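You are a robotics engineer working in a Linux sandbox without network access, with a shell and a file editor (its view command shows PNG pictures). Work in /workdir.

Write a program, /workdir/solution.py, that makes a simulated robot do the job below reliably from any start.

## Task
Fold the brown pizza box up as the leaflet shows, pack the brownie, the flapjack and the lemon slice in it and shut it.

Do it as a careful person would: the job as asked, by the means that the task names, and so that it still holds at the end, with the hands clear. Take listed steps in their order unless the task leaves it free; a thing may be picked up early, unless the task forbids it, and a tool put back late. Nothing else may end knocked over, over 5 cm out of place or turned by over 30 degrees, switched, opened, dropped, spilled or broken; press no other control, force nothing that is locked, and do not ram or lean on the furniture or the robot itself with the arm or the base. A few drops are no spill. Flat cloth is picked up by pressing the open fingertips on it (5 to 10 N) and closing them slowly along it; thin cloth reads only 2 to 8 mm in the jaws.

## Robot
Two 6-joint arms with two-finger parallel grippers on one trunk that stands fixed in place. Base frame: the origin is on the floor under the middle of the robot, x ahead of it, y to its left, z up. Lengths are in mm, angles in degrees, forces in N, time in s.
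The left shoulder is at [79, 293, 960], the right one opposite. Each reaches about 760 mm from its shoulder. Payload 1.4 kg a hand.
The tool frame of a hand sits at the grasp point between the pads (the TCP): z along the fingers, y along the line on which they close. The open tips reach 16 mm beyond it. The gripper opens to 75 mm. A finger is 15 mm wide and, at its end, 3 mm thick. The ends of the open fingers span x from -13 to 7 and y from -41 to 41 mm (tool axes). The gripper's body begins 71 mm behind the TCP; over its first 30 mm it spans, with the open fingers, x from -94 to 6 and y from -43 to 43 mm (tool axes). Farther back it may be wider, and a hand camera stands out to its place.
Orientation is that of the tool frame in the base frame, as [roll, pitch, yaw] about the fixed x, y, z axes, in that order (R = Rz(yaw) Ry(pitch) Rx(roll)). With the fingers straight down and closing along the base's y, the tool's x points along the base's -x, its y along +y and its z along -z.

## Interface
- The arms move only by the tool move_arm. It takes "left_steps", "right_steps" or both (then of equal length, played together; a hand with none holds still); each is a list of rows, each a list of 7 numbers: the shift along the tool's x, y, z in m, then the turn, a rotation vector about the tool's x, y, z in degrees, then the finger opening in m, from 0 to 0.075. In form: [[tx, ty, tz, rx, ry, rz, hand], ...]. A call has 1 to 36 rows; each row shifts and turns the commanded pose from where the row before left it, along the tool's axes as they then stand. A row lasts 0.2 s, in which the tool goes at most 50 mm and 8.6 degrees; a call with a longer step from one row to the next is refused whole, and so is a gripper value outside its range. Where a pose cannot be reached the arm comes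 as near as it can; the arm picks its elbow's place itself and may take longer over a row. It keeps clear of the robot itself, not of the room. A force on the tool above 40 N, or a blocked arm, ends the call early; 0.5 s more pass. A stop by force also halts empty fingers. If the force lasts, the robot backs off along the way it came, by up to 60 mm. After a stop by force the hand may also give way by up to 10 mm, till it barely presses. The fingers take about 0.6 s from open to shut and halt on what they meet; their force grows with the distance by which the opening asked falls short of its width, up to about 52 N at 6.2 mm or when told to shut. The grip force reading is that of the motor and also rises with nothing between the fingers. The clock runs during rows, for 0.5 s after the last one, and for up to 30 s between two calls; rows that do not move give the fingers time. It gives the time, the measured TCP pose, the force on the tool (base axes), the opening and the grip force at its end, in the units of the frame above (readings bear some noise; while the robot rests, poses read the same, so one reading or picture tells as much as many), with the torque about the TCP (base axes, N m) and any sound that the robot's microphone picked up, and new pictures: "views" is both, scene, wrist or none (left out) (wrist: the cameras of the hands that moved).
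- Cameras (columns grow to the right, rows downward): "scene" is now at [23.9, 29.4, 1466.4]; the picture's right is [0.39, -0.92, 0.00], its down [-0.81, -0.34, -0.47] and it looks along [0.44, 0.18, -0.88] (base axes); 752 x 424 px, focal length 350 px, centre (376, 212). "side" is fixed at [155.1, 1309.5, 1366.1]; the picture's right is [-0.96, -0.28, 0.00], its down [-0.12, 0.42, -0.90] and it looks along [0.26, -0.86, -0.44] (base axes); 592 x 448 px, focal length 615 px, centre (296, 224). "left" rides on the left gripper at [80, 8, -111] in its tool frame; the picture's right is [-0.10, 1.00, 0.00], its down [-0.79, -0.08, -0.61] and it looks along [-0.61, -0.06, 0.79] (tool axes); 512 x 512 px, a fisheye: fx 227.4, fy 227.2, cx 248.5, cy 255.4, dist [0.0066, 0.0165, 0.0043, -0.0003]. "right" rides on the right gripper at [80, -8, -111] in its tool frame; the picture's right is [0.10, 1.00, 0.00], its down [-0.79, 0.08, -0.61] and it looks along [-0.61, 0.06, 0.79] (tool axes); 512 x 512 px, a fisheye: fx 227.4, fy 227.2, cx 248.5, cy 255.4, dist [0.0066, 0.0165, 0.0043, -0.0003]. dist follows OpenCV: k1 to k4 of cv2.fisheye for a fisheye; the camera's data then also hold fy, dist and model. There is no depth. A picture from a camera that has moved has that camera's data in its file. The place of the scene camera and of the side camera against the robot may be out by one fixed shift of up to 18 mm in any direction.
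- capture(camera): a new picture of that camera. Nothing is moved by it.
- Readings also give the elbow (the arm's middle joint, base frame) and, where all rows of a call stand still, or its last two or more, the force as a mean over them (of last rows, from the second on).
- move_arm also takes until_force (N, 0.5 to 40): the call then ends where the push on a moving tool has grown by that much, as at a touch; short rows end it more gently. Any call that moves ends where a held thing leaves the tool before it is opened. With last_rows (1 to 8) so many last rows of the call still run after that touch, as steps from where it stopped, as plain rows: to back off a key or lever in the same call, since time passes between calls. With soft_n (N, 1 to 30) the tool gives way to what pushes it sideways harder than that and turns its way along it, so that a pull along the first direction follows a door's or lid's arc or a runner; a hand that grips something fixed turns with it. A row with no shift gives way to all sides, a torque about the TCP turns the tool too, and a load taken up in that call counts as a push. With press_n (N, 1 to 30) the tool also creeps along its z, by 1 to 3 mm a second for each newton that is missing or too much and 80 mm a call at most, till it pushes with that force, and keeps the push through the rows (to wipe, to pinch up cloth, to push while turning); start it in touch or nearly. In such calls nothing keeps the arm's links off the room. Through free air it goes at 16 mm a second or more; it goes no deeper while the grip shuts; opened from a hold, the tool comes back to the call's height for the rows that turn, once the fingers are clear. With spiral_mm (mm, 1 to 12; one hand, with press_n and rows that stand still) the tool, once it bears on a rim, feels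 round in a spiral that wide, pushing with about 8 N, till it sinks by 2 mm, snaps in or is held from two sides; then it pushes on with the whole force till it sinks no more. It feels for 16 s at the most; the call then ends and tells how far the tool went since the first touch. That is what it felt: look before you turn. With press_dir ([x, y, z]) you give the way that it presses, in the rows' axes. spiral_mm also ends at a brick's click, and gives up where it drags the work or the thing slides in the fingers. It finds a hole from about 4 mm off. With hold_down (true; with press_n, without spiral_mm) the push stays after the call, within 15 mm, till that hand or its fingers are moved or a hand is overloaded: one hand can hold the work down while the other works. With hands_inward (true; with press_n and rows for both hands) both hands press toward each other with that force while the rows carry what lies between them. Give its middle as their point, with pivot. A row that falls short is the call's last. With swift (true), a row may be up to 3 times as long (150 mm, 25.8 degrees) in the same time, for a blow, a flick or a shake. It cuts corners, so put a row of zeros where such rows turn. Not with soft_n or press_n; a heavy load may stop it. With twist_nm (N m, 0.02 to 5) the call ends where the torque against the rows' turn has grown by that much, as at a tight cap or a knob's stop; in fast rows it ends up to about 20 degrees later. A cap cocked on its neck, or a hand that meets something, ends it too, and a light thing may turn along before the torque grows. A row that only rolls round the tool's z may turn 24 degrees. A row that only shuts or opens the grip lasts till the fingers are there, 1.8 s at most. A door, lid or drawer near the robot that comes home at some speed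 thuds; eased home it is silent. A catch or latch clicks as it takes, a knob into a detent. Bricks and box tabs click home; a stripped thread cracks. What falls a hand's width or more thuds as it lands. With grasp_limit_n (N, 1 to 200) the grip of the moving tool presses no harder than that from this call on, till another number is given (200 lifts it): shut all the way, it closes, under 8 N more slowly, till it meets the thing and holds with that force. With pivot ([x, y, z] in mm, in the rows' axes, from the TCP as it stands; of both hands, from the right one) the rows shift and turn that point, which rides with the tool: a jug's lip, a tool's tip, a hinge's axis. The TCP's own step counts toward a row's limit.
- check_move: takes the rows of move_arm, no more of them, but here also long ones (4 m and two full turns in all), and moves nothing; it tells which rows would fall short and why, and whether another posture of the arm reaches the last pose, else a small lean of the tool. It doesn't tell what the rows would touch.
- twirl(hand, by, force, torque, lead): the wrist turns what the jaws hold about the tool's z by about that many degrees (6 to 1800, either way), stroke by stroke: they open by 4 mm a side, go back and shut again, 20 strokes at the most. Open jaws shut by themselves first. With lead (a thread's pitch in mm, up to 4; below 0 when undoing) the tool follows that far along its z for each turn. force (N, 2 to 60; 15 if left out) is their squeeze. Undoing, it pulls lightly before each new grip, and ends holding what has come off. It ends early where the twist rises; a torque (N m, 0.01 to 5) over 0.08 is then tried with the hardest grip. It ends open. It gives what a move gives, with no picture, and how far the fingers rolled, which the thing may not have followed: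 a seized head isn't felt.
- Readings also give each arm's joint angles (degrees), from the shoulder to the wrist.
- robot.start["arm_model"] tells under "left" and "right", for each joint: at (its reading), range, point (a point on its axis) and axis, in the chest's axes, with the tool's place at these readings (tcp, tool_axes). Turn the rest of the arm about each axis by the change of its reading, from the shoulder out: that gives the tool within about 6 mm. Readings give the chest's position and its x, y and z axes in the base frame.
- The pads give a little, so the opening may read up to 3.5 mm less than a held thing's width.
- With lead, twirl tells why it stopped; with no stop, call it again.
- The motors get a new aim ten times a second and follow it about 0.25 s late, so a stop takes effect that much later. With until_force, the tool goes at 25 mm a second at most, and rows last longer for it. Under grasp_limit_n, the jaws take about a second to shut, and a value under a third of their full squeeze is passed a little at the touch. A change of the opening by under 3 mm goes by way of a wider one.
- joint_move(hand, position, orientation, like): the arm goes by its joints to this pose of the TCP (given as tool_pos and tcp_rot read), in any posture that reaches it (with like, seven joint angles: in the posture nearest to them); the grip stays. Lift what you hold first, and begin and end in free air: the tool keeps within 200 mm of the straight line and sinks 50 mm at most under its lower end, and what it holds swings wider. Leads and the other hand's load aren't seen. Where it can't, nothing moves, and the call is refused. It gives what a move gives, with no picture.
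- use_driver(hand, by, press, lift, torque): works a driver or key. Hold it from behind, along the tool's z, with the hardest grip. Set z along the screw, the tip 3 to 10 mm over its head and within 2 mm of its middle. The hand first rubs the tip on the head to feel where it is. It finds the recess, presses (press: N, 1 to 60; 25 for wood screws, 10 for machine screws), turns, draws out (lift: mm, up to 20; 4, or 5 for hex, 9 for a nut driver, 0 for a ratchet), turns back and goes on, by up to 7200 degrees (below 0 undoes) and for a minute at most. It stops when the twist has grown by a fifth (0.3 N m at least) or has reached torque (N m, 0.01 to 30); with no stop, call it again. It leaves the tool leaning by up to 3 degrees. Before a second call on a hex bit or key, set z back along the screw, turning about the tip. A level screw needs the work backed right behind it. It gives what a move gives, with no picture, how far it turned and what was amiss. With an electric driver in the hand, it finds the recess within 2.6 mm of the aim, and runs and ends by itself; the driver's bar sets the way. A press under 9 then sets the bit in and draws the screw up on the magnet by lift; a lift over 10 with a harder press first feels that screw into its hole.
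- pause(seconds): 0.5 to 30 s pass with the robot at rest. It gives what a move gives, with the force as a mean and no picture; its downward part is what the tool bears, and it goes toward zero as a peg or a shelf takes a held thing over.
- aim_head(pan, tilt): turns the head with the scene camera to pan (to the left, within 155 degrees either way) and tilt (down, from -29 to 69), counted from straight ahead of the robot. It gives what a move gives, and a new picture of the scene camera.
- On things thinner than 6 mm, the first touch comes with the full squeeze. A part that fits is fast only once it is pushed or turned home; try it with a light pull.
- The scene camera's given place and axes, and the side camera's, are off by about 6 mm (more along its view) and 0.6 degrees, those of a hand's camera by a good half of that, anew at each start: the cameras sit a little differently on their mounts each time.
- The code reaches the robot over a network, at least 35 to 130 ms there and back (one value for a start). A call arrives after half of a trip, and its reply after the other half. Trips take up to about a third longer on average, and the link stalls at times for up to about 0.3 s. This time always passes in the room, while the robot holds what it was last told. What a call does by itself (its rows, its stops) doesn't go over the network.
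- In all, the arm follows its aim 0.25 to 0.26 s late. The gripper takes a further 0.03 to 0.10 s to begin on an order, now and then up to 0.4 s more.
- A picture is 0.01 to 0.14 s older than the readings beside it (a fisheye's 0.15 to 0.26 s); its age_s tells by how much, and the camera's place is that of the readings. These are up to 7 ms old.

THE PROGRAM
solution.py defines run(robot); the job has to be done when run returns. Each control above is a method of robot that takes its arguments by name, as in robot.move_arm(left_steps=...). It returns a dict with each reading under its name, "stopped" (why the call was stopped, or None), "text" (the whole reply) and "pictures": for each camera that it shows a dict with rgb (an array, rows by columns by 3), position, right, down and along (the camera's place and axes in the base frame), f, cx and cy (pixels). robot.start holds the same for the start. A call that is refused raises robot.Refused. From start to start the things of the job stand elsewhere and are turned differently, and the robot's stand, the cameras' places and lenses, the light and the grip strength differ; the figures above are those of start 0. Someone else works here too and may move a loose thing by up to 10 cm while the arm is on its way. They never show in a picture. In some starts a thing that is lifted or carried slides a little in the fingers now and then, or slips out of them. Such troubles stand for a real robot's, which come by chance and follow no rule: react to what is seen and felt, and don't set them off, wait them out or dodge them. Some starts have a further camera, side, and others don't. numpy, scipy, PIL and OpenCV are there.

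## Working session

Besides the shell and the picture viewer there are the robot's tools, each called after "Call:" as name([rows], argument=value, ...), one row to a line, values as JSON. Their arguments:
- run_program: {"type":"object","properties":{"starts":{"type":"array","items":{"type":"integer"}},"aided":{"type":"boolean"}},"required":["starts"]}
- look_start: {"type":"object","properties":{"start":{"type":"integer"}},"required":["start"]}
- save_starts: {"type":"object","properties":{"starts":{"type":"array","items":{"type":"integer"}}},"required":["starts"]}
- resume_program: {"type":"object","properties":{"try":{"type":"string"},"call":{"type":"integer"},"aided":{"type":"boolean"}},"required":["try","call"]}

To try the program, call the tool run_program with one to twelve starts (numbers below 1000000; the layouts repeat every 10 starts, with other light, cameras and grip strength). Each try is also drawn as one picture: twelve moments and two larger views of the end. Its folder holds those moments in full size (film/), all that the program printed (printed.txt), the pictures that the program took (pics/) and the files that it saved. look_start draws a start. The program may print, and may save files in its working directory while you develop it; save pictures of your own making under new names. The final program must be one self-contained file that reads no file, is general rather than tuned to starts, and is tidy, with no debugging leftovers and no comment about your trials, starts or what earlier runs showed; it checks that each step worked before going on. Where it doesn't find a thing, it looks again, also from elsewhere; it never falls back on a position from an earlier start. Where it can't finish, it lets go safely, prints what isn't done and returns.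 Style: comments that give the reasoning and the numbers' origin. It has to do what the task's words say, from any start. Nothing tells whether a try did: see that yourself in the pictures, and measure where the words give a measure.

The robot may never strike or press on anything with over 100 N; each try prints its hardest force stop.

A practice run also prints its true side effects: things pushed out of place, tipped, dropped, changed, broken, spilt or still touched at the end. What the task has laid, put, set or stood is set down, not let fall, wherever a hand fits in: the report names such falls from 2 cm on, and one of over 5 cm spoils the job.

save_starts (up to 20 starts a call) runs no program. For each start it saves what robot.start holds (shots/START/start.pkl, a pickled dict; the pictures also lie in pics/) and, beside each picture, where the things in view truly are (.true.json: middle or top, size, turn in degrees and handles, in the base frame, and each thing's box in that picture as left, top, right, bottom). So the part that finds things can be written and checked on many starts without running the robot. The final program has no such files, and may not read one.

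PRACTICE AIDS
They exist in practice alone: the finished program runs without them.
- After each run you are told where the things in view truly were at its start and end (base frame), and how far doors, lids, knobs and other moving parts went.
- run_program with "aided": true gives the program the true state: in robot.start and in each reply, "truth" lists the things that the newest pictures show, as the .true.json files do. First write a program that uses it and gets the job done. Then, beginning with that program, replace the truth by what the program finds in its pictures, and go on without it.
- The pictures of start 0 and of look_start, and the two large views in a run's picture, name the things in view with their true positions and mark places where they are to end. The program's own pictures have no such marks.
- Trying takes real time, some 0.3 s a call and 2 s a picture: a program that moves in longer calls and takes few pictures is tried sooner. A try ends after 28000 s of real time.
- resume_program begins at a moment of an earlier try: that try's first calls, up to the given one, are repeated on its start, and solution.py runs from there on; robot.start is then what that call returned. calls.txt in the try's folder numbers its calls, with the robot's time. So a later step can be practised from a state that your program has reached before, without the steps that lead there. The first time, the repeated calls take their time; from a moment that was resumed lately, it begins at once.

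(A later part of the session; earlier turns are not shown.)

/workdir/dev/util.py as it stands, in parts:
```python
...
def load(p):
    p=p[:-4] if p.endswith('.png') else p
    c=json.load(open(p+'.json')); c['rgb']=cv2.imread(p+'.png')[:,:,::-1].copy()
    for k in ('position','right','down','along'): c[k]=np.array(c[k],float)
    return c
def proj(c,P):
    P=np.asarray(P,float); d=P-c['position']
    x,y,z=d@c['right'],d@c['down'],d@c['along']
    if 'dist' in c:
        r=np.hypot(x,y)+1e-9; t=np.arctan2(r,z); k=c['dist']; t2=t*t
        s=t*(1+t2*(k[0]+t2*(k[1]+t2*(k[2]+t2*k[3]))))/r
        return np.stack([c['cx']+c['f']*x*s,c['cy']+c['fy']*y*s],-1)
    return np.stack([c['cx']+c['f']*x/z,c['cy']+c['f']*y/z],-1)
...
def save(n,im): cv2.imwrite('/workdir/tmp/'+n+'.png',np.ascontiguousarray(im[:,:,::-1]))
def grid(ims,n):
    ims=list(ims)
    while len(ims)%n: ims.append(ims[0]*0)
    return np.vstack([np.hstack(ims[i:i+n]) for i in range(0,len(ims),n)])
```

View /workdir/tmp/a.png

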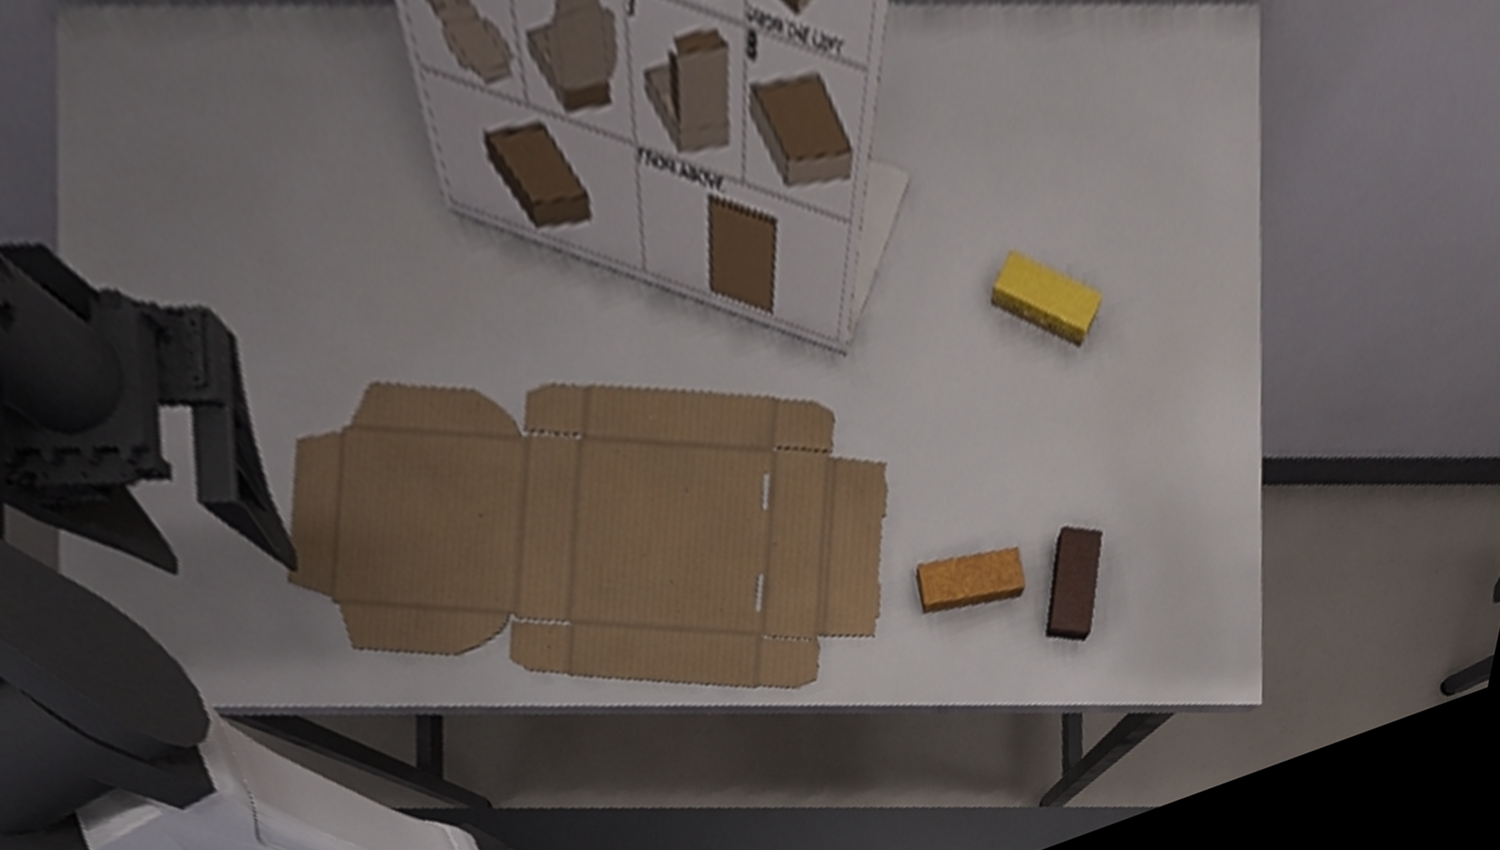

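```bash
cd /workdir; cat > dev/kin.py <<'EOF'
import numpy as np
from scipy.spatial.transform import Rotation as Rot
def rpy(r): return Rot.from_euler('xyz', r, degrees=True).as_matrix()
def unit(v):
    v=np.asarray(v,float); return v/np.linalg.norm(v)
def rot(axis,deg): return Rot.from_rotvec(unit(axis)*np.radians(deg)).as_matrix()
def frame(z, x):
    z=unit(z); x=np.array(x,float); x=unit(x-z*(x@z))
    return np.c_[x,np.cross(z,x),z]
LIM=np.array([[-148,173],[-88,118],[2,175],[-88,88],[2,178],[-118,118]],float)
SG={'left':1.,'right':-1.}
def fk(h,q,full=False):
    """q: six joints (deg)"""
    s=SG[h]
    P=np.array([[60,300*s,919.1],[80,300*s,960],[80,300*s,1224],[20,300*s,1469],[20,300*s,1543],[20,300*s,1543]],float)
    A=np.array([[0,0,-s],[0,1,0],[0,1,0],[0,1,0],[-s,0,0],[0,1,0]],float)
    p=np.array([64,(300-166.3)*s,1543.]); R=np.array([[1,0,0],[0,0,-s],[0,s,0]],float)
    for i in range(6):
        Q=rot(A[i],q[i])
        P[i+1:]=(P[i+1:]-P[i])@Q.T+P[i]; A[i+1:]=A[i+1:]@Q.T; p=Q@(p-P[i])+P[i]; R=Q@R
    return (p,R,P,A) if full else (p,R)
L1=264.; L2=np.hypot(60,245); OFF=np.degrees(np.arctan2(60,245))
def ik(h,p,R):
    """returns q, margin(deg; <0: out of range)"""
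    s=SG[h]; x,z=R[:,0],R[:,2]
    W=np.asarray(p,float)-166.3*z-44*x-[60,300*s,960]
    az=np.arctan2(W[1],W[0]); e=np.array([np.cos(az),np.sin(az),0]); l=np.array([-e[1],e[0],0])
    q4=np.degrees(np.arccos(np.clip(-s*(z@l),-1,1)))
    th=np.arctan2(z@e,z[2])%(2*np.pi)
    r=W@e-20-74*np.sin(th); zz=W[2]-74*np.cos(th)
    D=np.hypot(r,zz); c=(D*D-L1*L1-L2*L2)/(2*L1*L2)
    b=np.arccos(np.clip(c,-1,1))
    q1=np.degrees(np.arctan2(r,zz)-np.arctan2(L2*np.sin(b),L1+L2*np.cos(b)))
    q2=np.degrees(b)+OFF; q3=np.degrees(th)-q1-q2
    x0=np.cos(th)*e-np.sin(th)*np.array([0,0,1.])
    q5=-s*np.degrees(np.arctan2(np.cross(x0,x)@z,x0@x))
    q=np.array([-s*np.degrees(az),q1,q2,q3,q4,q5])
    m=min(np.min(q-LIM[:,0]),np.min(LIM[:,1]-q),(L1+L2-D))
    return q,m
if __name__=='__main__':
    import pickle
    np.set_printoptions(precision=2,suppress=True,linewidth=200)
    for s in (0,1,2):
        d=pickle.load(open(f'/workdir/shots/{s}/start.pkl','rb'))
        for h in ('left','right'):
            q=np.delete(d[h+'_joint angles'],2); p,R=fk(h,q)
            print(p-d[h+'_tool_pos'],np.degrees(Rot.from_matrix(R.T@rpy(d[h+'_tcp_rot'])).as_rotvec()),ik(h,p,R)[0]-q)
    for h in SG:
        q=np.array([10,40,70,20,50,-70.]);print(ik(h,*fk(h,q)))
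    n=np.array([-.936,.35,0])
    for y in (120,230,340):
      for z in (900,980,1040):
        p=np.array([776,227,z])+n*130+np.array([.35,.936,0])*(y-230)
        print(p,ik('left',p,frame(-n+[0,0,-.2],[0,0,-1])))
EOF
python3 dev/kin.py
```

```text
[ 0.05 -0.36  0.27] [0.  0.1 0. ] [ 0. -0.  0.  0.  0.  0.]
[-0.37 -0.18 -0.21] [ 0.05 -0.05 -0.1 ] [ 0. -0.  0. -0.  0.  0.]
[0.2  0.06 0.03] [ 0. -0. -0.] [ 0.  0. -0.  0.  0.  0.]
[ 0.07  0.32 -0.12] [ 0.08 -0.04 -0.  ] [-0.  0. -0.  0.  0.  0.]
[ 0.11 -0.34 -0.05] [-0.04  0.05  0.  ] [ 0. -0.  0.  0. -0.  0.]
[-0.35 -0.2  -0.06] [-0.02 -0.07 -0.1 ] [-0.  0. -0.  0.  0. -0.]
(array([ 10.,  40.,  70.,  20.,  50., -70.]), np.float64(47.99999999999997))
(array([ 10.,  40.,  70.,  20.,  50., -70.]), np.float64(47.99999999999997))
[615.82 169.54 900.  ] (array([ 10.52,  35.54, 115.16, -49.21,  80.22,  -1.98]), np.float64(38.78639594276791))
[615.82 169.54 980.  ] (array([ 10.52,  24.48, 110.24, -33.23,  80.22,  -1.98]), np.float64(54.767435864925375))
[ 615.82  169.54 1040.  ] (array([ 10.52,  19.05, 102.98, -20.53,  80.22,  -1.98]), np.float64(67.46675137946117))
[654.32 272.5  900.  ] (array([ -3.38,  40.43, 105.5 , -43.59,  66.61,  -4.97]), np.float64(44.41450942197047))
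[654.32 272.5  980.  ] (array([ -3.38,  30.52, 100.57, -28.74,  66.61,  -4.97]), np.float64(59.25500674438035))
[ 654.32  272.5  1040.  ] (array([ -3.38,  25.77,  93.2 , -16.62,  66.61,  -4.97]), np.float64(64.60617659601094))
[692.82 375.46 900.  ] (array([-14.86,  49.75,  86.94, -32.91,  55.42,  -7.93]), np.float64(53.42222755757585))
[692.82 375.46 980.  ] (array([-14.86,  41.62,  81.58, -19.41,  55.42,  -7.93]), np.float64(53.42222755757585))
[ 692.82  375.46 1040.  ] (array([-14.86,  38.2 ,  73.31,  -7.73,  55.42,  -7.93]), np.float64(53.42222755757585))
```

```bash
cd /workdir; cat > dev/base0.py <<'EOF'
class B:
    def __init__(s, robot):
        s.r=robot; s.last=robot.start
        s.cmd={h:(np.array(s.last[h+'_tool_pos']), rpy(s.last[h+'_tcp_rot'])) for h in ('left','right')}
    def go(s,h,p,R,g=0.075,views='none',v=40,still=2,**k):
        p0,R0=s.cmd[h]; p=np.array(p,float)
        rv=Rot.from_matrix(R0.T@R).as_rotvec()
        n=int(max(1,np.ceil(np.linalg.norm(p-p0)/v),np.ceil(np.degrees(np.linalg.norm(rv))/8)))
        rows=[]
        for i in range(n):
            Ri=R0@Rot.from_rotvec(rv*i/n).as_matrix()
            rows.append(list(Ri.T@(p-p0)/n/1000)+list(np.degrees(rv)/n)+[g])
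        rows+= [[0]*6+[g]]*still
        r=s.last=s.r.move_arm(**{h+'_steps':rows},views=views,**k)
        s.cmd[h]=(p,R)
        print('CMD',h,np.round(p,1),'err',np.round(np.array(r[h+'_tool_pos'])-p,1),np.round(np.degrees(Rot.from_matrix(rpy(r[h+'_tcp_rot'])@R.T).as_rotvec()),1),'dq',np.round(np.delete(r[h+'_joint angles'],2)-ik(h,p,R)[0],1),r[h+'_contact_force'],r['stopped'],r['time_s'])
        return s.last
EOF
cat > dev/e.py <<'EOF'
def run(robot):
    b=B(robot)
    n=np.array([-.936,.35,0])
    D=frame([0,0,-1],[-1,0,0])
    b.go('left',[450,230,1000],frame([1,0,-1],[-1,0,-1]))
    for z,d in ((1040,40),(960,100)):
      for y in ((120,230,340) if z>1000 else (340,230,120)):
        p=np.array([776,227,z])+n*d+np.array([.35,.936,0])*(y-230)
        b.go('left',p,frame(-n+[0,0,-.1],[0,0,-1]),views='wrist')
    b.go('left',[450,230,1000],frame([1,0,-1],[-1,0,-1]))
    b.go('left',[400,230,900],D)
    for i in range(3): b.go('left',[400,230,900],D)
    for i in range(12): b.go('left',[400+i,230,900],D)
    for i in range(12): b.go('left',[411,230,900-i],D)
    for i in range(6): b.go('left',[411,230+2*i,889],D)
    print(b.last['text']); print(b.last.keys())
    b.go('left',[400,500,900],D,g=0,views='wrist',still=4); robot.capture(camera='side')
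    b.go('left',[400,500,900],frame([0,0,-1],[0,1,0]),g=0); robot.capture(camera='side')
    b.go('left',[400,500,900],frame([0,0,-1],[0,1,0]),still=4); robot.capture(camera='side')
    b.go('left',[400,300,1000],D)
    b.go('left',[250,50,1200],frame([1,-1,0],[0,0,-1]),views='scene')
    b.go('left',[250,50,1200],frame([1,-1,0],[1,1,0]),views='scene')
    b.go('left',[250,50,1200],frame([1,-1,0],[1,1,0]),g=0,still=4,views='scene')
EOF
cat > mk <<'EOF'
#!/bin/bash
# joins dev files into solution.py
cd /workdir/dev; (for f in "$@"; do sed '/^if __name__/,$d' $f; done) > ../solution.py; python3 -m py_compile ../solution.py
EOF
chmod +x mk; ./mk kin.py base0.py e.py
```

```text
(no output)
```

Call:
run_program(starts=[0])

```text
start 0: the program ran to its end; ended at 77 s after 52 calls; force stops 0; side effects: none; picture: runs/003_start0/film.png
truly, at the start (base frame, mm): brown pizza box middle [458.0, 228.0, 741.0], turned -4.0 degrees; brownie middle [405.0, -169.0, 750.0], turned -7.0 degrees; brown pizza box inside top [458.0, 230.0, 743.0], turned -4.0 degrees; flapjack middle [408.0, -67.0, 750.0], turned -80.0 degrees; lemon slice middle [685.0, -142.0, 750.0], turned 64.0 degrees; brown pizza box left side middle [340.0, 236.0, 741.0], turned to 0.0 degrees (shut 90.0, open 0.0); brown pizza box left front ear middle [332.0, 114.0, 741.0], turned to -0.0 degrees (shut 90.0, open 0.0); brown pizza box front wall middle [450.0, 105.0, 741.0], turned to -0.0 degrees (shut 90.0, open 0.0); brown pizza box wall top middle [448.0, 75.0, 741.0], turned to -0.0 degrees (shut 90.0, open 0.0); brown pizza box inner wall middle [446.0, 46.0, 741.0], turned to -0.0 degrees (shut 90.0, open 0.0); brown pizza box left back ear middle [348.0, 358.0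, 741.0], turned to 0.0 degrees (shut 90.0, open 0.0); brown pizza box back wall middle [466.0, 351.0, 741.0], turned to -0.0 degrees (shut 90.0, open 0.0); brown pizza box right side middle [576.0, 220.0, 741.0], turned to 0.0 degrees (shut 90.0, open 0.0); brown pizza box right front ear middle [567.0, 98.0, 741.0], turned to -0.0 degrees (shut 90.0, open 0.0); brown pizza box right back ear middle [584.0, 342.0, 741.0], turned to 0.0 degrees (shut 90.0, open 0.0); brown pizza box left lid wing middle [367.0, 480.0, 741.0], turned to 0.0 degrees (shut 90.0, open 0.0)
truly, at the end (base frame, mm): brown pizza box middle [458.0, 228.0, 741.0], turned -4.0 degrees; brownie middle [405.0, -169.0, 750.0], turned -7.0 degrees; brown pizza box inside top [458.0, 230.0, 743.0], turned -4.0 degrees; flapjack middle [408.0, -67.0, 750.0], turned -80.0 degrees; lemon slice middle [685.0, -142.0, 750.0], turned 64.0 degrees
truly, parts that move: brown pizza box left side turns from 90 (shut) to 0 (open) degrees: 0 at the start, 0 to 0 on the way, 0 at the end; brown pizza box left front ear turns from 90 (shut) to 0 (open) degrees: -0 at the start, -0 to -0 on the way, -0 at the end; brown pizza box front wall turns from 90 (shut) to 0 (open) degrees: -0 at the start, -0 to -0 on the way, -0 at the end; brown pizza box wall top turns from 90 (shut) to 0 (open) degrees: -0 at the start, -0 to -0 on the way, -0 at the end; brown pizza box inner wall turns from 90 (shut) to 0 (open) degrees: -0 at the start, -0 to -0 on the way, -0 at the end; brown pizza box left back ear turns from 90 (shut) to 0 (open) degrees: 0 at the start, 0 to 0 on the way, 0 at the end; brown pizza box back wall turns from 90 (shut) to 0 (open) degrees: -0 at the start, -0 to -0 on the way, -0 at the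 end; brown pizza box right side turns from 90 (shut) to 0 (open) degrees: 0 at the start, 0 to 0 on the way, 0 at the end
-1.3, 1.4] None 53.4
CMD left [411. 238. 889.] err [ 2.  -2.4  7.3] [ 0.4 -1.1  0. ] dq [ 0.6 -0.9 -0.5  0.3  0.6  0.6] [0.1, -0.1, 1.6] None 54.6
CMD left [411. 240. 889.] err [ 1.  -1.8  5.5] [ 0.4 -0.9  0.1] dq [ 0.5 -0.8 -0.3  0.2  0.6  0.5] [0.4, -0.1, 0.5] None 55.8
time_s: 55.8
left_tool_pos: [412.0, 238.2, 894.5]
left_tcp_rot: [179.6, 0.9, -179.9]
left_contact_force: [0.4, -0.1, 0.5]
left_mean force: [0.47, -0.98, 1.55]
left_torque: [0.04, 0.02, 0.03]
left_finger_gap: 75.1
left_grasp_force: 0.1
left_joint angles: [9.1, 29.7, 0.0, 86.3, 63.1, 90.6, 9.1]
left_elbow: [208.3, 274.3, 1186.7]
right_tool_pos: [276.2, -438.7, 985.4]
right_tcp_rot: [-179.6, -0.8, 179.3]
right_contact_force: [-0.4, 0.5, 0.5]
right_mean force: [0.1, -0.18, -0.03]
right_torque: [0.0, 0.01, 0.0]
right_finger_gap: 74.8
right_grasp_force: 0.1
right_joint angles: [-27.8, 5.5, 0.0, 97.8, 77.3, 90.7, -27.0]
right_elbow: [100.4, -320.1, 1222.6]
left joints allow a turn about the tool's z of: [130.0, -110.0]
chest position: [-0.0, 0.1, 960.0]
chest axes: [[1.0, 0.0, 0.0], [0.0, 1.0, 0.0], [0.0, 0.0, 1.0]]
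head pan, tilt: [22.8, 61.8]
dict_keys(['stopped', 'text', 'time_s', 'left_tool_pos', 'left_tcp_rot', 'left_contact_force', 'left_mean force', 'left_torque', 'left_finger_gap', 'left_grasp_force', 'left_joint angles', 'left_elbow', 'right_tool_pos', 'right_tcp_rot', 'right_contact_force', 'right_mean force', 'right_torque', 'right_finger_gap', 'right_grasp_force', 'right_joint angles', 'right_elbow', "left joints allow a turn about the tool's z of", 'chest position', 'chest axes', 'head pan, tilt', 'pictures'])
CMD left [400. 500. 900.] err [-1.1  1.   5.3] [ 1.  -0.7  0.3] dq [ 0.  -1.4  1.1 -0.8  0.6  0.3] [-4.6, -3.4, -0.6] None 58.6
CMD left [400. 500. 900.] err [-0.4  0.5 -4.3] [0.1 1.1 0.6] dq [ 0.1  1.2 -0.6  0.4  0.6  0.8] [4.5, 2.2, 0.4] None 62.1
CMD left [400. 500. 900.] err [-0.2  0.4 -4.5] [0.2 1.2 0.3] dq [ 0.2  1.2 -0.7  0.5  0.6  0.5] [-0.6, 0.3, 0.1] None 64.9
CMD left [ 400.  300. 1000.] err [-0.4  3.1  2.3] [ 0.1 -0.5 -0.2] dq [-0.4 -0.6  0.3 -0.2  0.1 -0.6] [-5.5, 0.4, -2.4] None 68.4
CMD left [ 250.   50. 1200.] err [-1.6 -2.   1.1] [ 0.1  0.6 -0.4] dq [ 0.3  0.4 -0.9  1.  -0.2  0.5] [1.5, -1.0, 2.9] None 72.0
CMD left [ 250.   50. 1200.] err [-0.2  0.1  2. ] [ 0.   0.4 -0.1] dq [-0.   0.1 -0.8  1.2 -0.2  0.5] [1.9, 0.3, 2.3] None 75.3
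CMD left [ 250.   50. 1200.] err [-0.3 -0.1  2. ] [ 0.1  0.3 -0.2] dq [-0.   0.1 -0.8  1.2 -0.2  0.3] [1.9, -0.6, 1.4] None 77.3
```

```bash
cd /workdir/runs/003_start0; grep CMD printed.txt | head -46| cut -c1-170; ls pics | grep png | tr '\n' ' '; cd /workdir/dev; python3 -c "
from util import *
ims=[]
for i in range(2,8):
    c=load(f'../runs/003_start0/pics/{i:03d}_left')
    ims.append(c['rgb'][::-1,::-1][200:])
save('a',cv2.resize(grid(ims,2),None,fx=1.6,fy=1.6,interpolation=cv2.INTER_CUBIC))
"
```

```text
CMD left [ 450.  230. 1000.] err [-0.5 -6.  -3.8] [-0.4  1.4 -0.5] dq [ 0.6  1.2 -1.1  1.2 -0.4  0.6] [3.5, -2.0, 0.5] None 2.2
CMD left [ 700.1  138.  1040. ] err [-6.6 -1.3 -2.3] [0.1 1.4 0.2] dq [ 0.3 -1.2  1.2  1.4  0.6  0.3] [-7.1, 0.3, -1.0] None 4.6
CMD left [ 738.6  241.  1040. ] err [-3.9  1.  11.5] [-0.2 -1.   0.8] dq [ 0.1 -1.8  1.4 -0.8  0.9  0.3] [-8.1, -0.5, -0.8] None 6.2
CMD left [ 777.1  344.  1040. ] err [-1.4  3.6 12.9] [ 0. -1.  1.] dq [-0.1 -1.3  0.4 -0.2  0.8  0.3] [-11.5, -2.5, -2.1] None 7.7
CMD left [720.9 365.  960. ] err [  1.9  -1.2 -17.3] [-0.7  2.3  0.6] dq [ 0.3  1.7 -1.   1.5  0.8  0.3] [8.0, 1.6, -1.5] None 9.3
CMD left [682.4 262.  960. ] err [ -0.1  -2.5 -16.8] [ 0.4  1.8 -0.9] dq [ 0.1  1.7 -0.4  0.9 -0.7 -0.6] [5.8, 0.4, -0.9] None 10.9
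CMD left [643.9 159.  960. ] err [  0.8  -3.2 -17.2] [ 0.9  1.9 -0.9] dq [ 0.2  1.9 -0.9  1.1 -0.6 -0.6] [5.3, -0.3, -2.5] None 12.5
CMD left [ 450.  230. 1000.] err [ -2.2   0.5 -12.3] [ 0.1  0.9 -0.7] dq [-0.3  0.4  2.  -1.6 -0.7 -0.6] [-0.8, 1.5, -2.5] None 14.7
CMD left [400. 230. 900.] err [-3.1  0.   0.6] [ 0.7 -0.6 -0.5] dq [ 0.5 -1.1  1.5 -0.7  0.8 -0. ] [-4.6, -0.1, -1.5] None 16.9
CMD left [400. 230. 900.] err [-3.2  0.1  0.7] [ 0.6 -0.5 -0.4] dq [ 0.4 -1.   1.4 -0.7  0.6 -0. ] [-5.4, -0.1, -0.5] None 18.0
CMD left [400. 230. 900.] err [-3.1  0.2  0.8] [ 0.6 -0.5 -0.4] dq [ 0.4 -1.   1.4 -0.7  0.6 -0. ] [-4.5, 0.3, -1.9] None 19.2
CMD left [400. 230. 900.] err [-2.9  0.2  0.8] [ 0.5 -0.5 -0.4] dq [ 0.4 -1.   1.4 -0.7  0.6 -0. ] [-3.1, -0.9, -1.1] None 20.4
CMD left [400. 230. 900.] err [-2.8  0.3  0.8] [ 0.5 -0.5 -0.3] dq [ 0.4 -1.   1.4 -0.7  0.6 -0. ] [-4.3, 0.3, -1.5] None 21.6
CMD left [401. 230. 900.] err [-3.1  0.3  1.4] [ 0.5 -0.6 -0.3] dq [ 0.4 -1.3  1.5 -0.7  0.6 -0. ] [-5.5, 0.8, -0.4] None 22.8
CMD left [402. 230. 900.] err [-2.2 -0.2  1.5] [ 0.5 -0.8 -0.3] dq [ 0.4 -1.2  1.2 -0.7  0.6  0. ] [-5.5, 1.2, -1.4] None 23.9
CMD left [403. 230. 900.] err [-2.4 -0.2  1.8] [ 0.5 -0.8 -0.3] dq [ 0.3 -1.2  1.3 -0.8  0.6  0. ] [-4.8, 0.6, -1.5] None 25.1
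CMD left [404. 230. 900.] err [-2.1 -0.5  2.4] [ 0.5 -0.8 -0.3] dq [ 0.4 -1.2  1.2 -0.6  0.6  0.1] [-6.6, 0.2, -1.2] None 26.3
CMD left [405. 230. 900.] err [-2.6 -0.5  2.8] [ 0.5 -0.8 -0.3] dq [ 0.4 -1.3  1.2 -0.6  0.6  0.1] [-6.2, 0.4, -0.7] None 27.4
CMD left [406. 230. 900.] err [-2.1 -0.5  3.1] [ 0.5 -0.8 -0.3] dq [ 0.4 -1.3  1.  -0.4  0.6  0.1] [-5.7, 0.6, -0.5] None 28.6
CMD left [407. 230. 900.] err [-2.6 -0.4  2.6] [ 0.5 -0.7 -0.3] dq [ 0.4 -1.3  1.2 -0.5  0.6  0.1] [-5.1, 0.6, -0.8] None 29.8
CMD left [408. 230. 900.] err [-2.6 -0.8  2.3] [ 0.5 -0.7 -0.3] dq [ 0.5 -1.2  1.2 -0.6  0.6  0.2] [-5.5, 1.1, -0.3] None 31.0
CMD left [409. 230. 900.] err [-2.3 -0.5  2.5] [ 0.5 -0.8 -0.2] dq [ 0.4 -1.3  1.2 -0.5  0.6  0.2] [-5.9, 0.0, -0.7] None 32.2
CMD left [410. 230. 900.] err [-2.2 -0.3  1.9] [ 0.5 -0.7 -0.2] dq [ 0.4 -1.1  1.1 -0.7  0.6  0.2] [-6.2, 0.3, -1.2] None 33.3
CMD left [411. 230. 900.] err [-2.3 -0.3  2.7] [ 0.5 -0.7 -0.1] dq [ 0.4 -1.2  1.  -0.5  0.6  0.3] [-5.8, 0.5, -0.6] None 34.5
CMD left [411. 230. 900.] err [-2.2 -0.3  2.8] [ 0.5 -0.7 -0.1] dq [ 0.4 -1.2  1.  -0.5  0.6  0.3] [-5.1, 0.2, -1.6] None 35.7
CMD left [411. 230. 899.] err [-1.8 -0.3  3.3] [ 0.5 -0.7 -0.1] dq [ 0.4 -1.1  0.8 -0.3  0.6  0.3] [-5.7, 0.5, -1.0] None 36.9
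CMD left [411. 230. 898.] err [-1.3 -0.3  4.2] [ 0.5 -0.7 -0.1] dq [ 0.4 -1.1  0.6 -0.2  0.6  0.3] [-3.5, 0.3, -0.2] None 38.1
CMD left [411. 230. 897.] err [-1.2 -0.3  5. ] [ 0.5 -0.7 -0.1] dq [ 0.4 -1.1  0.5  0.   0.6  0.3] [-4.2, -0.6, -0.1] None 39.2
CMD left [411. 230. 896.] err [-1.1 -0.3  5.9] [ 0.5 -0.7 -0.1] dq [ 0.4 -1.1  0.3  0.2  0.6  0.3] [-4.3, 1.0, -0.6] None 40.4
CMD left [411. 230. 895.] err [-1.2 -0.1  6.6] [ 0.5 -0.7  0. ] dq [ 0.4 -1.1  0.1  0.5  0.6  0.3] [-3.8, 0.3, 0.0] None 41.6
CMD left [411. 230. 894.] err [-0.9  0.   7.4] [ 0.5 -0.7  0. ] dq [ 0.3 -1.1 -0.   0.6  0.6  0.3] [-2.5, 0.7, 0.3] None 42.8
CMD left [411. 230. 893.] err [ 0.  -0.3  7.8] [ 0.4 -1.   0. ] dq [ 0.3 -1.2 -0.2  0.5  0.6  0.3] [-1.5, -0.3, 1.7] None 43.9
CMD left [411. 230. 892.] err [ 0.4 -0.2  8. ] [ 0.4 -0.9  0. ] dq [ 0.3 -1.1 -0.3  0.7  0.6  0.3] [-1.5, -0.7, 1.7] None 45.1
CMD left [411. 230. 891.] err [ 0.7 -0.2  8.8] [ 0.4 -0.9  0. ] dq [ 0.3 -1.1 -0.5  0.8  0.6  0.3] [-2.3, -0.5, -0.2] None 46.4
CMD left [411. 230. 890.] err [ 1.7 -0.5  9.5] [ 0.4 -1.2  0. ] dq [ 0.3 -1.1 -0.6  0.7  0.6  0.3] [-0.1, -0.2, 2.4] None 47.5
CMD left [411. 230. 889.] err [ 2.4 -0.5  9.9] [ 0.3 -1.4  0. ] dq [ 0.3 -1.2 -0.7  0.6  0.6  0.3] [-1.4, -0.3, 1.5] None 48.7
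CMD left [411. 230. 889.] err [ 2.3 -0.5  9.8] [ 0.3 -1.4  0. ] dq [ 0.3 -1.2 -0.7  0.6  0.6  0.3] [-0.1, -0.4, 1.6] None 49.9
CMD left [411. 232. 889.] err [ 2.3 -2.3  8.9] [ 0.3 -1.4  0. ] dq [ 0.5 -1.1 -0.5  0.4  0.6  0.5] [-0.1, -1.4, 1.0] None 51.1
CMD left [411. 234. 889.] err [ 2.5 -1.9  8.7] [ 0.3 -1.3  0. ] dq [ 0.4 -1.  -0.6  0.5  0.6  0.5] [0.7, -1.0, 2.3] None 52.3
CMD left [411. 236. 889.] err [ 2.3 -2.2  7.9] [ 0.4 -1.2  0.1] dq [ 0.5 -1.  -0.5  0.4  0.6  0.5] [-0.7, -1.3, 1.4] None 53.4
CMD left [411. 238. 889.] err [ 2.  -2.4  7.3] [ 0.4 -1.1  0. ] dq [ 0.6 -0.9 -0.5  0.3  0.6  0.6] [0.1, -0.1, 1.6] None 54.6
CMD left [411. 240. 889.] err [ 1.  -1.8  5.5] [ 0.4 -0.9  0.1] dq [ 0.5 -0.8 -0.3  0.2  0.6  0.5] [0.4, -0.1, 0.5] None 55.8
CMD left [400. 500. 900.] err [-1.1  1.   5.3] [ 1.  -0.7  0.3] dq [ 0.  -1.4  1.1 -0.8  0.6  0.3] [-4.6, -3.4, -0.6] None 58.6
CMD left [400. 500. 900.] err [-0.4  0.5 -4.3] [0.1 1.1 0.6] dq [ 0.1  1.2 -0.6  0.4  0.6  0.8] [4.5, 2.2, 0.4] None 62.1
CMD left [400. 500. 900.] err [-0.2  0.4 -4.5] [0.2 1.2 0.3] dq [ 0.2  1.2 -0.7  0.5  0.6  0.5] [-0.6, 0.3, 0.1] None 64.9
CMD left [ 400.  300. 1000.] err [-0.4  3.1  2.3] [ 0.1 -0.5 -0.2] dq [-0.4 -0.6  0.3 -0.2  0.1 -0.6] [-5.5, 0.4, -2.4] None 68.4
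000_left.png 000_right.png 000_scene.png 000_side.png 002_left.png 003_left.png 005_left.png 006_left.png 007_left.png 008_left.png 052_left.png 054_side.png 056_side.png 059_side.png 061_scene.png 062_scene.png 063_scene.png Traceback (most recent call last):
  File "<string>", line 5, in <module>
    c=load(f'../runs/003_start0/pics/{i:03d}_left')
  File "/workdir/dev/util.py", line 5, in load
    c=json.load(open(p+'.json')); c['rgb']=cv2.imread(p+'.png')[:,:,::-1].copy()
                ~~~~^^^^^^^^^^^
FileNotFoundError: [Errno 2] No such file or directory: '../runs/003_start0/pics/004_left.json'
```

View /workdir/tmp/a.png

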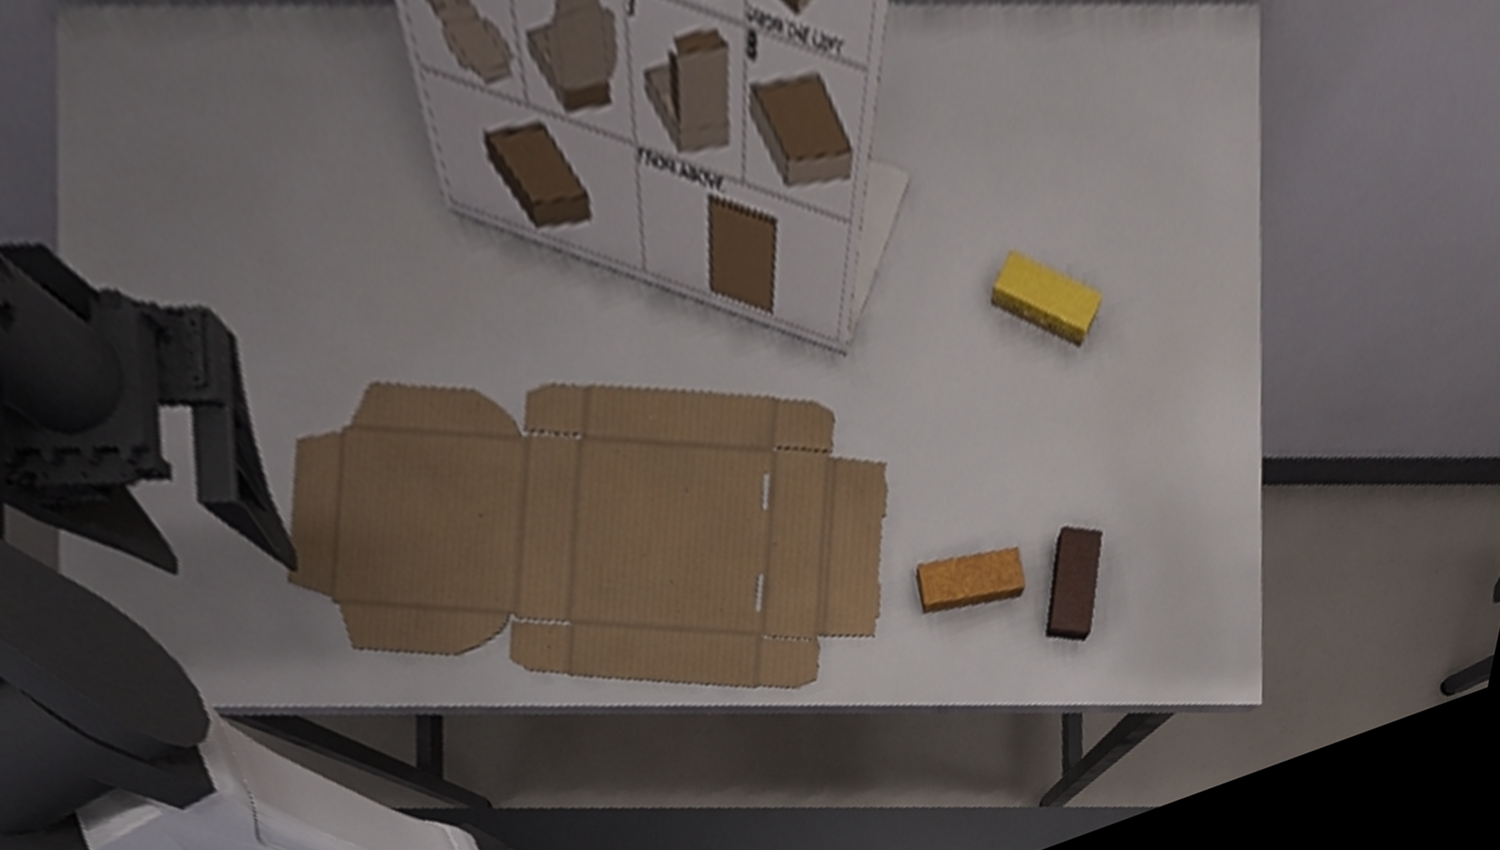

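```bash
cd /workdir/dev; python3 -c "
from util import *
ims=[]
for i in (2,3,5,6,7,8):
    c=load(f'../runs/003_start0/pics/{i:03d}_left')
    ims.append(c['rgb'][::-1,::-1][200:])
save('a',cv2.resize(grid(ims,2),None,fx=1.6,fy=1.6,interpolation=cv2.INTER_CUBIC))
"
```

```text
(no output)
```

View /workdir/tmp/a.png

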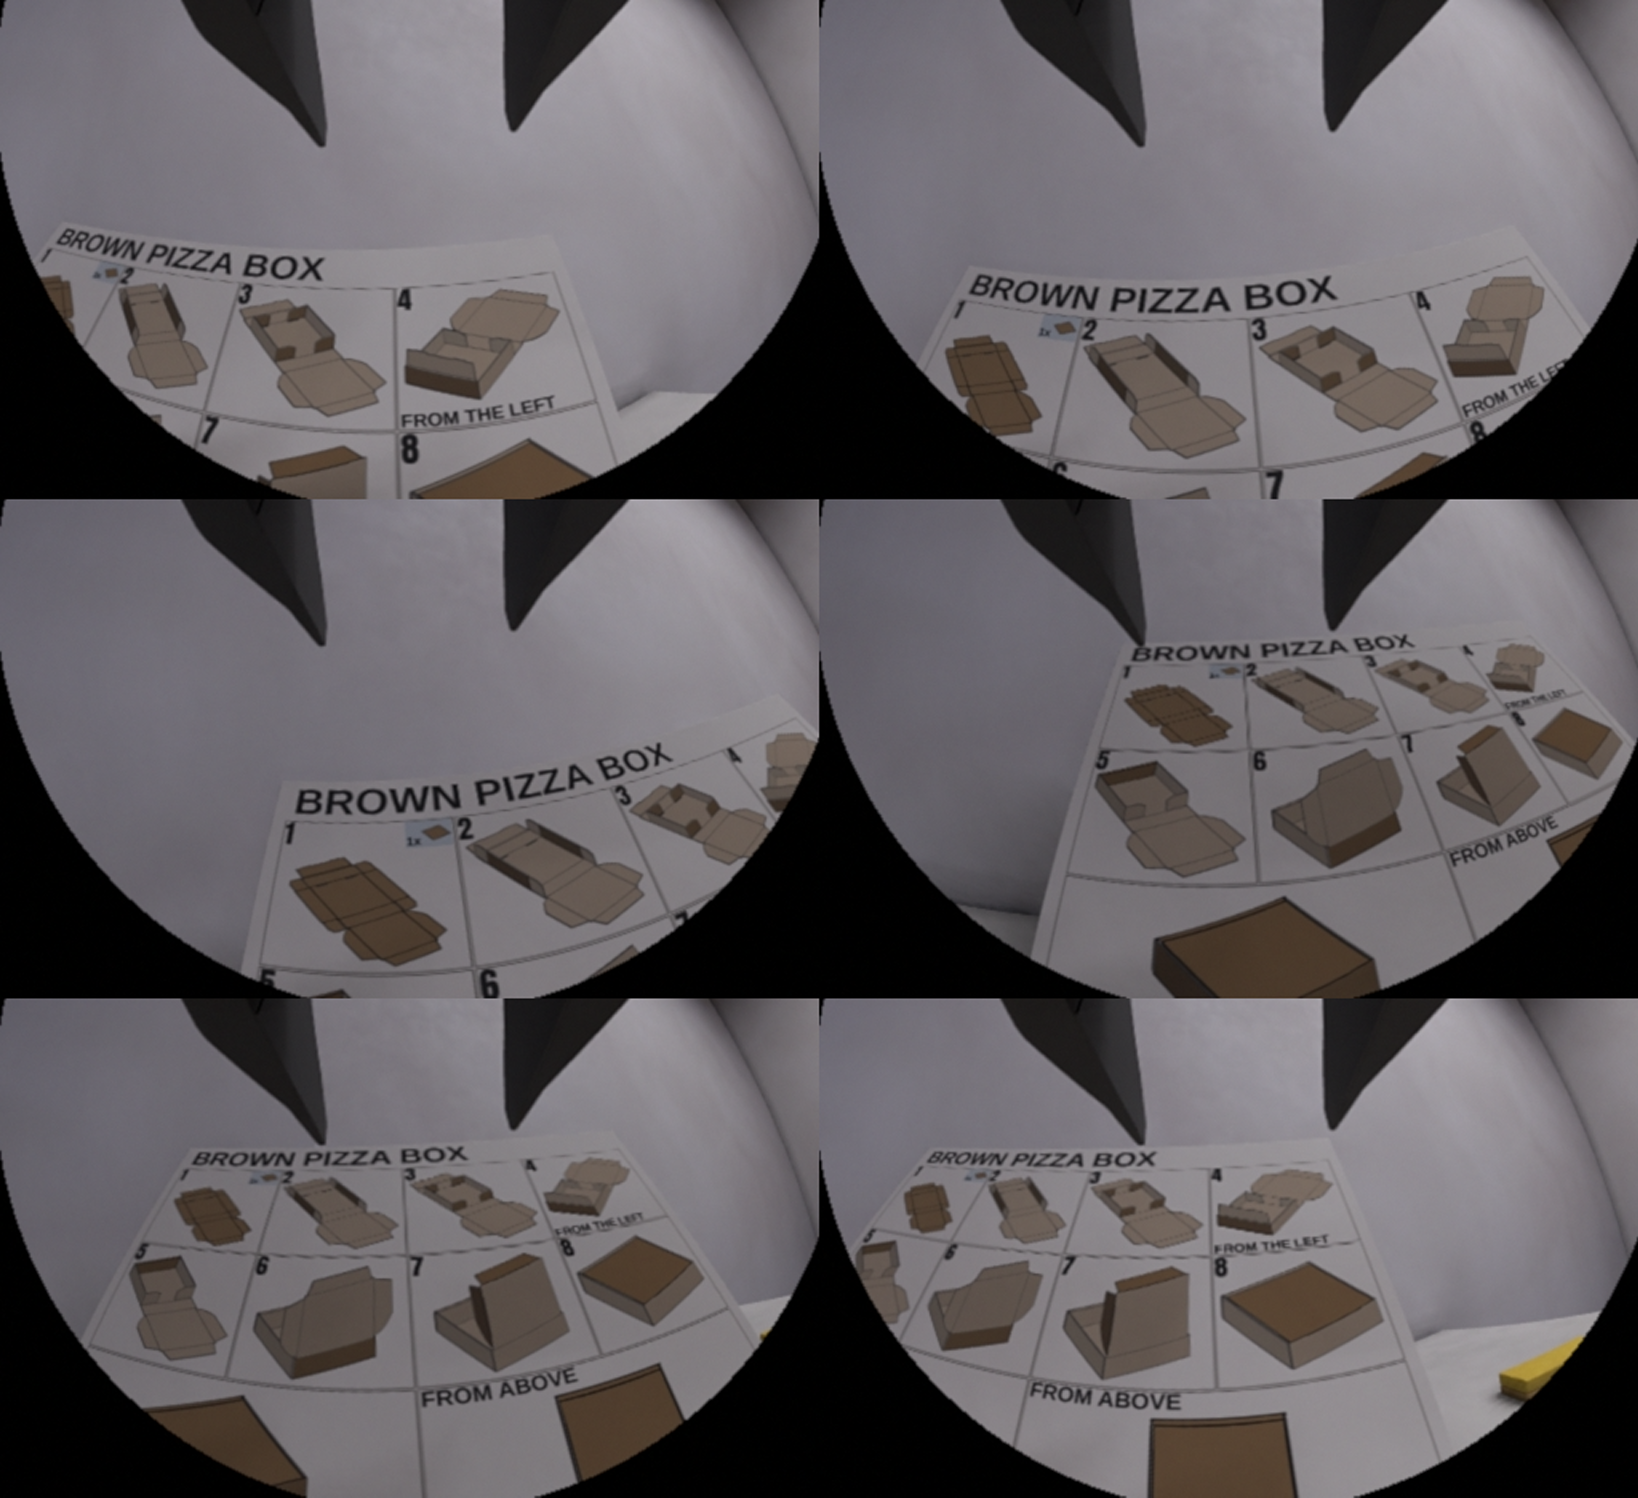

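```bash
cd /workdir/dev; python3 -c "
from util import *
ims=[]
for n in ('054_side','056_side','059_side','061_scene','062_scene','063_scene'):
    c=load(f'../runs/003_start0/pics/{n}')
    p=np.array([400,500,960.]) if 'side' in n else np.array([215,85,1200.])
    u,v=proj(c,p); k=2.8 if 'side' in n else 1.7
    M=np.array([[k,0,270-k*u],[0,k,270-k*v]])
    im=cv2.warpAffine(c['rgb'],M,(540,540),flags=cv2.INTER_CUBIC)
    ims.append((255*(im/255.)**.55).astype(np.uint8))
save('a',grid(ims,3))
"
```

```text
(no output)
```

View /workdir/tmp/a.png

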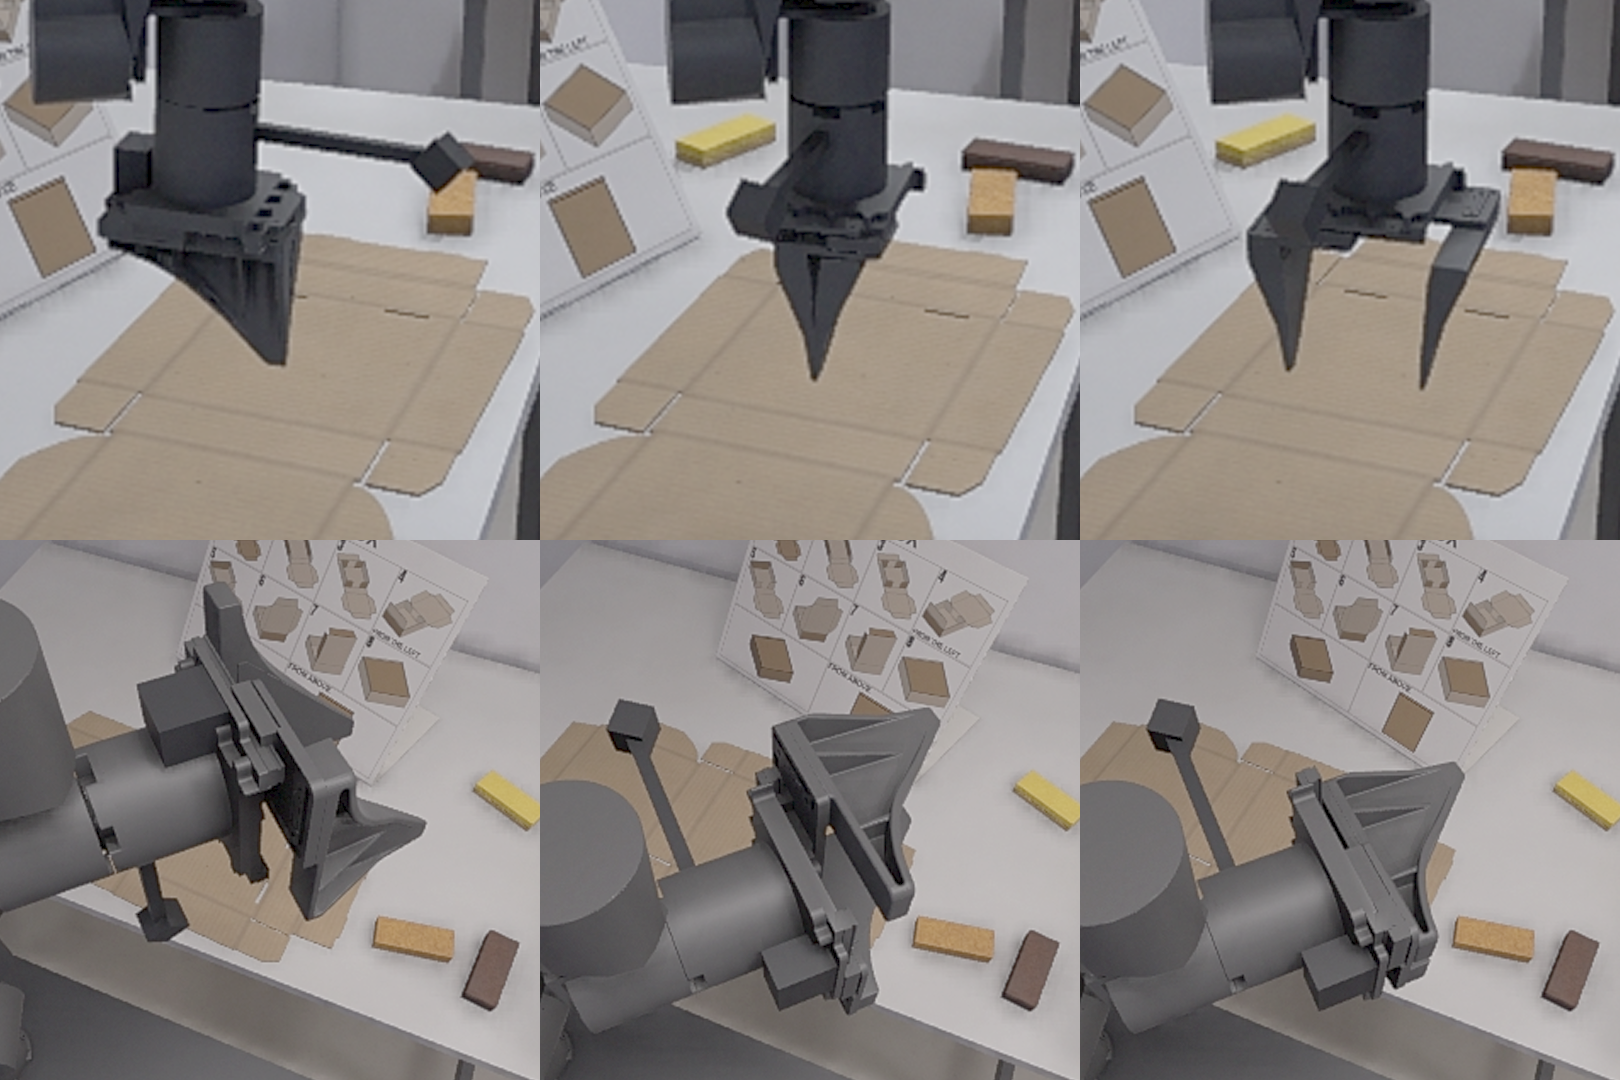

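```bash
cd /workdir/dev; cat > geo.py <<'EOF'
from util import *
from scipy.optimize import least_squares
import collections
D=[]
for s in range(20):
    T={}
    for f in glob.glob(f'../shots/{s}/pics/*.true.json'):
        for t in json.load(open(f))['things']: T[t['name'].replace('brown pizza box','').strip()]=t
    pts={}
    for n,t in T.items():
        if 'pivot' in t:
            pts[n+' pivot']=t['pivot'][:2]; pts[n+' centre']=t['centre'][:2]
            if 'handles' in t: pts[n+' handle']=t['handles'][0][:2]
    pts['base']=T['']['centre'][:2]
    D.append((pts,T['']['yaw']))
names=sorted({n for p,_ in D for n in p})
def res(x):
    M=x[:2*len(names)].reshape(-1,2); P=x[2*len(names):].reshape(-1,3); r=[]
    for (pts,yaw),(a,b,t) in zip(D,P):
        R=np.array([[np.cos(t),-np.sin(t)],[np.sin(t),np.cos(t)]])
        for n,p in pts.items(): r+=list(R@M[names.index(n)]+[a,b]-p)
    r+=list(100*M[names.index('base')]); r.append(100*M[names.index('back wall centre')][0])
    return r
x0=np.r_[np.zeros(2*len(names)),np.ravel([[*p['base'],np.radians(y)] for p,y in D])]
x=least_squares(res,x0).x
for n,m in zip(names,x[:2*len(names)].reshape(-1,2)): print(n,m.round(1))
P=x[2*len(names):].reshape(-1,3); P[:,2]=np.degrees(P[:,2]); print(P[:10].round(2).tolist())
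EOF
python3 geo.py
```

```text
back wall centre [  0.  123.2]
back wall pivot [ 0.  96.6]
base [-0.  0.]
front wall centre [  -0.1 -123.3]
front wall pivot [ -0.1 -96.7]
inner wall centre [  -0.3 -182.7]
inner wall handle [  -0.3 -200.6]
inner wall pivot [  -0.3 -156.5]
left back ear centre [-117.9  122.6]
left back ear handle [-107.4  145.4]
left back ear pivot [-118.6   93.1]
left front ear centre [-118.2 -122.5]
left front ear handle [-107.5 -145. ]
left front ear pivot [-118.8  -93.1]
left lid wing centre [-107.6  244.9]
left lid wing handle [-123.6  257.2]
left lid wing pivot [-86.7 241.3]
left side centre [-118.1    0.1]
left side pivot [-91.6   0. ]
lid centre [  0.1 241.2]
lid flap centre [ -0.1 355.1]
lid flap handle [  0.1 369.7]
lid flap pivot [  0.5 333. ]
lid pivot [  0.1 149.5]
right back ear centre [118.3 122.3]
right back ear handle [113.8 145. ]
right back ear pivot [118.7  93. ]
right front ear centre [ 117.7 -122.6]
right front ear handle [ 113.6 -145.2]
right front ear pivot [118.4 -93.4]
right lid wing centre [108.2 244.5]
right lid wing handle [123.9 257.3]
right lid wing pivot [ 87.  240.9]
right side centre [118.3  -0.2]
right side pivot [91.5 -0.3]
wall top centre [  -0.2 -153.1]
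wall top pivot [  -0.  -149.6]
[[457.93, 228.15, -3.8], [495.75, 135.73, 1.74], [497.36, 45.98, 16.73], [456.94, 71.37, 22.41], [388.55, 132.87, -11.05], [479.3, 291.97, 20.97], [492.32, 43.94, 18.14], [444.41, 280.25, 12.15], [457.02, 251.35, -16.41], [521.79, 114.83, 9.3]]
```

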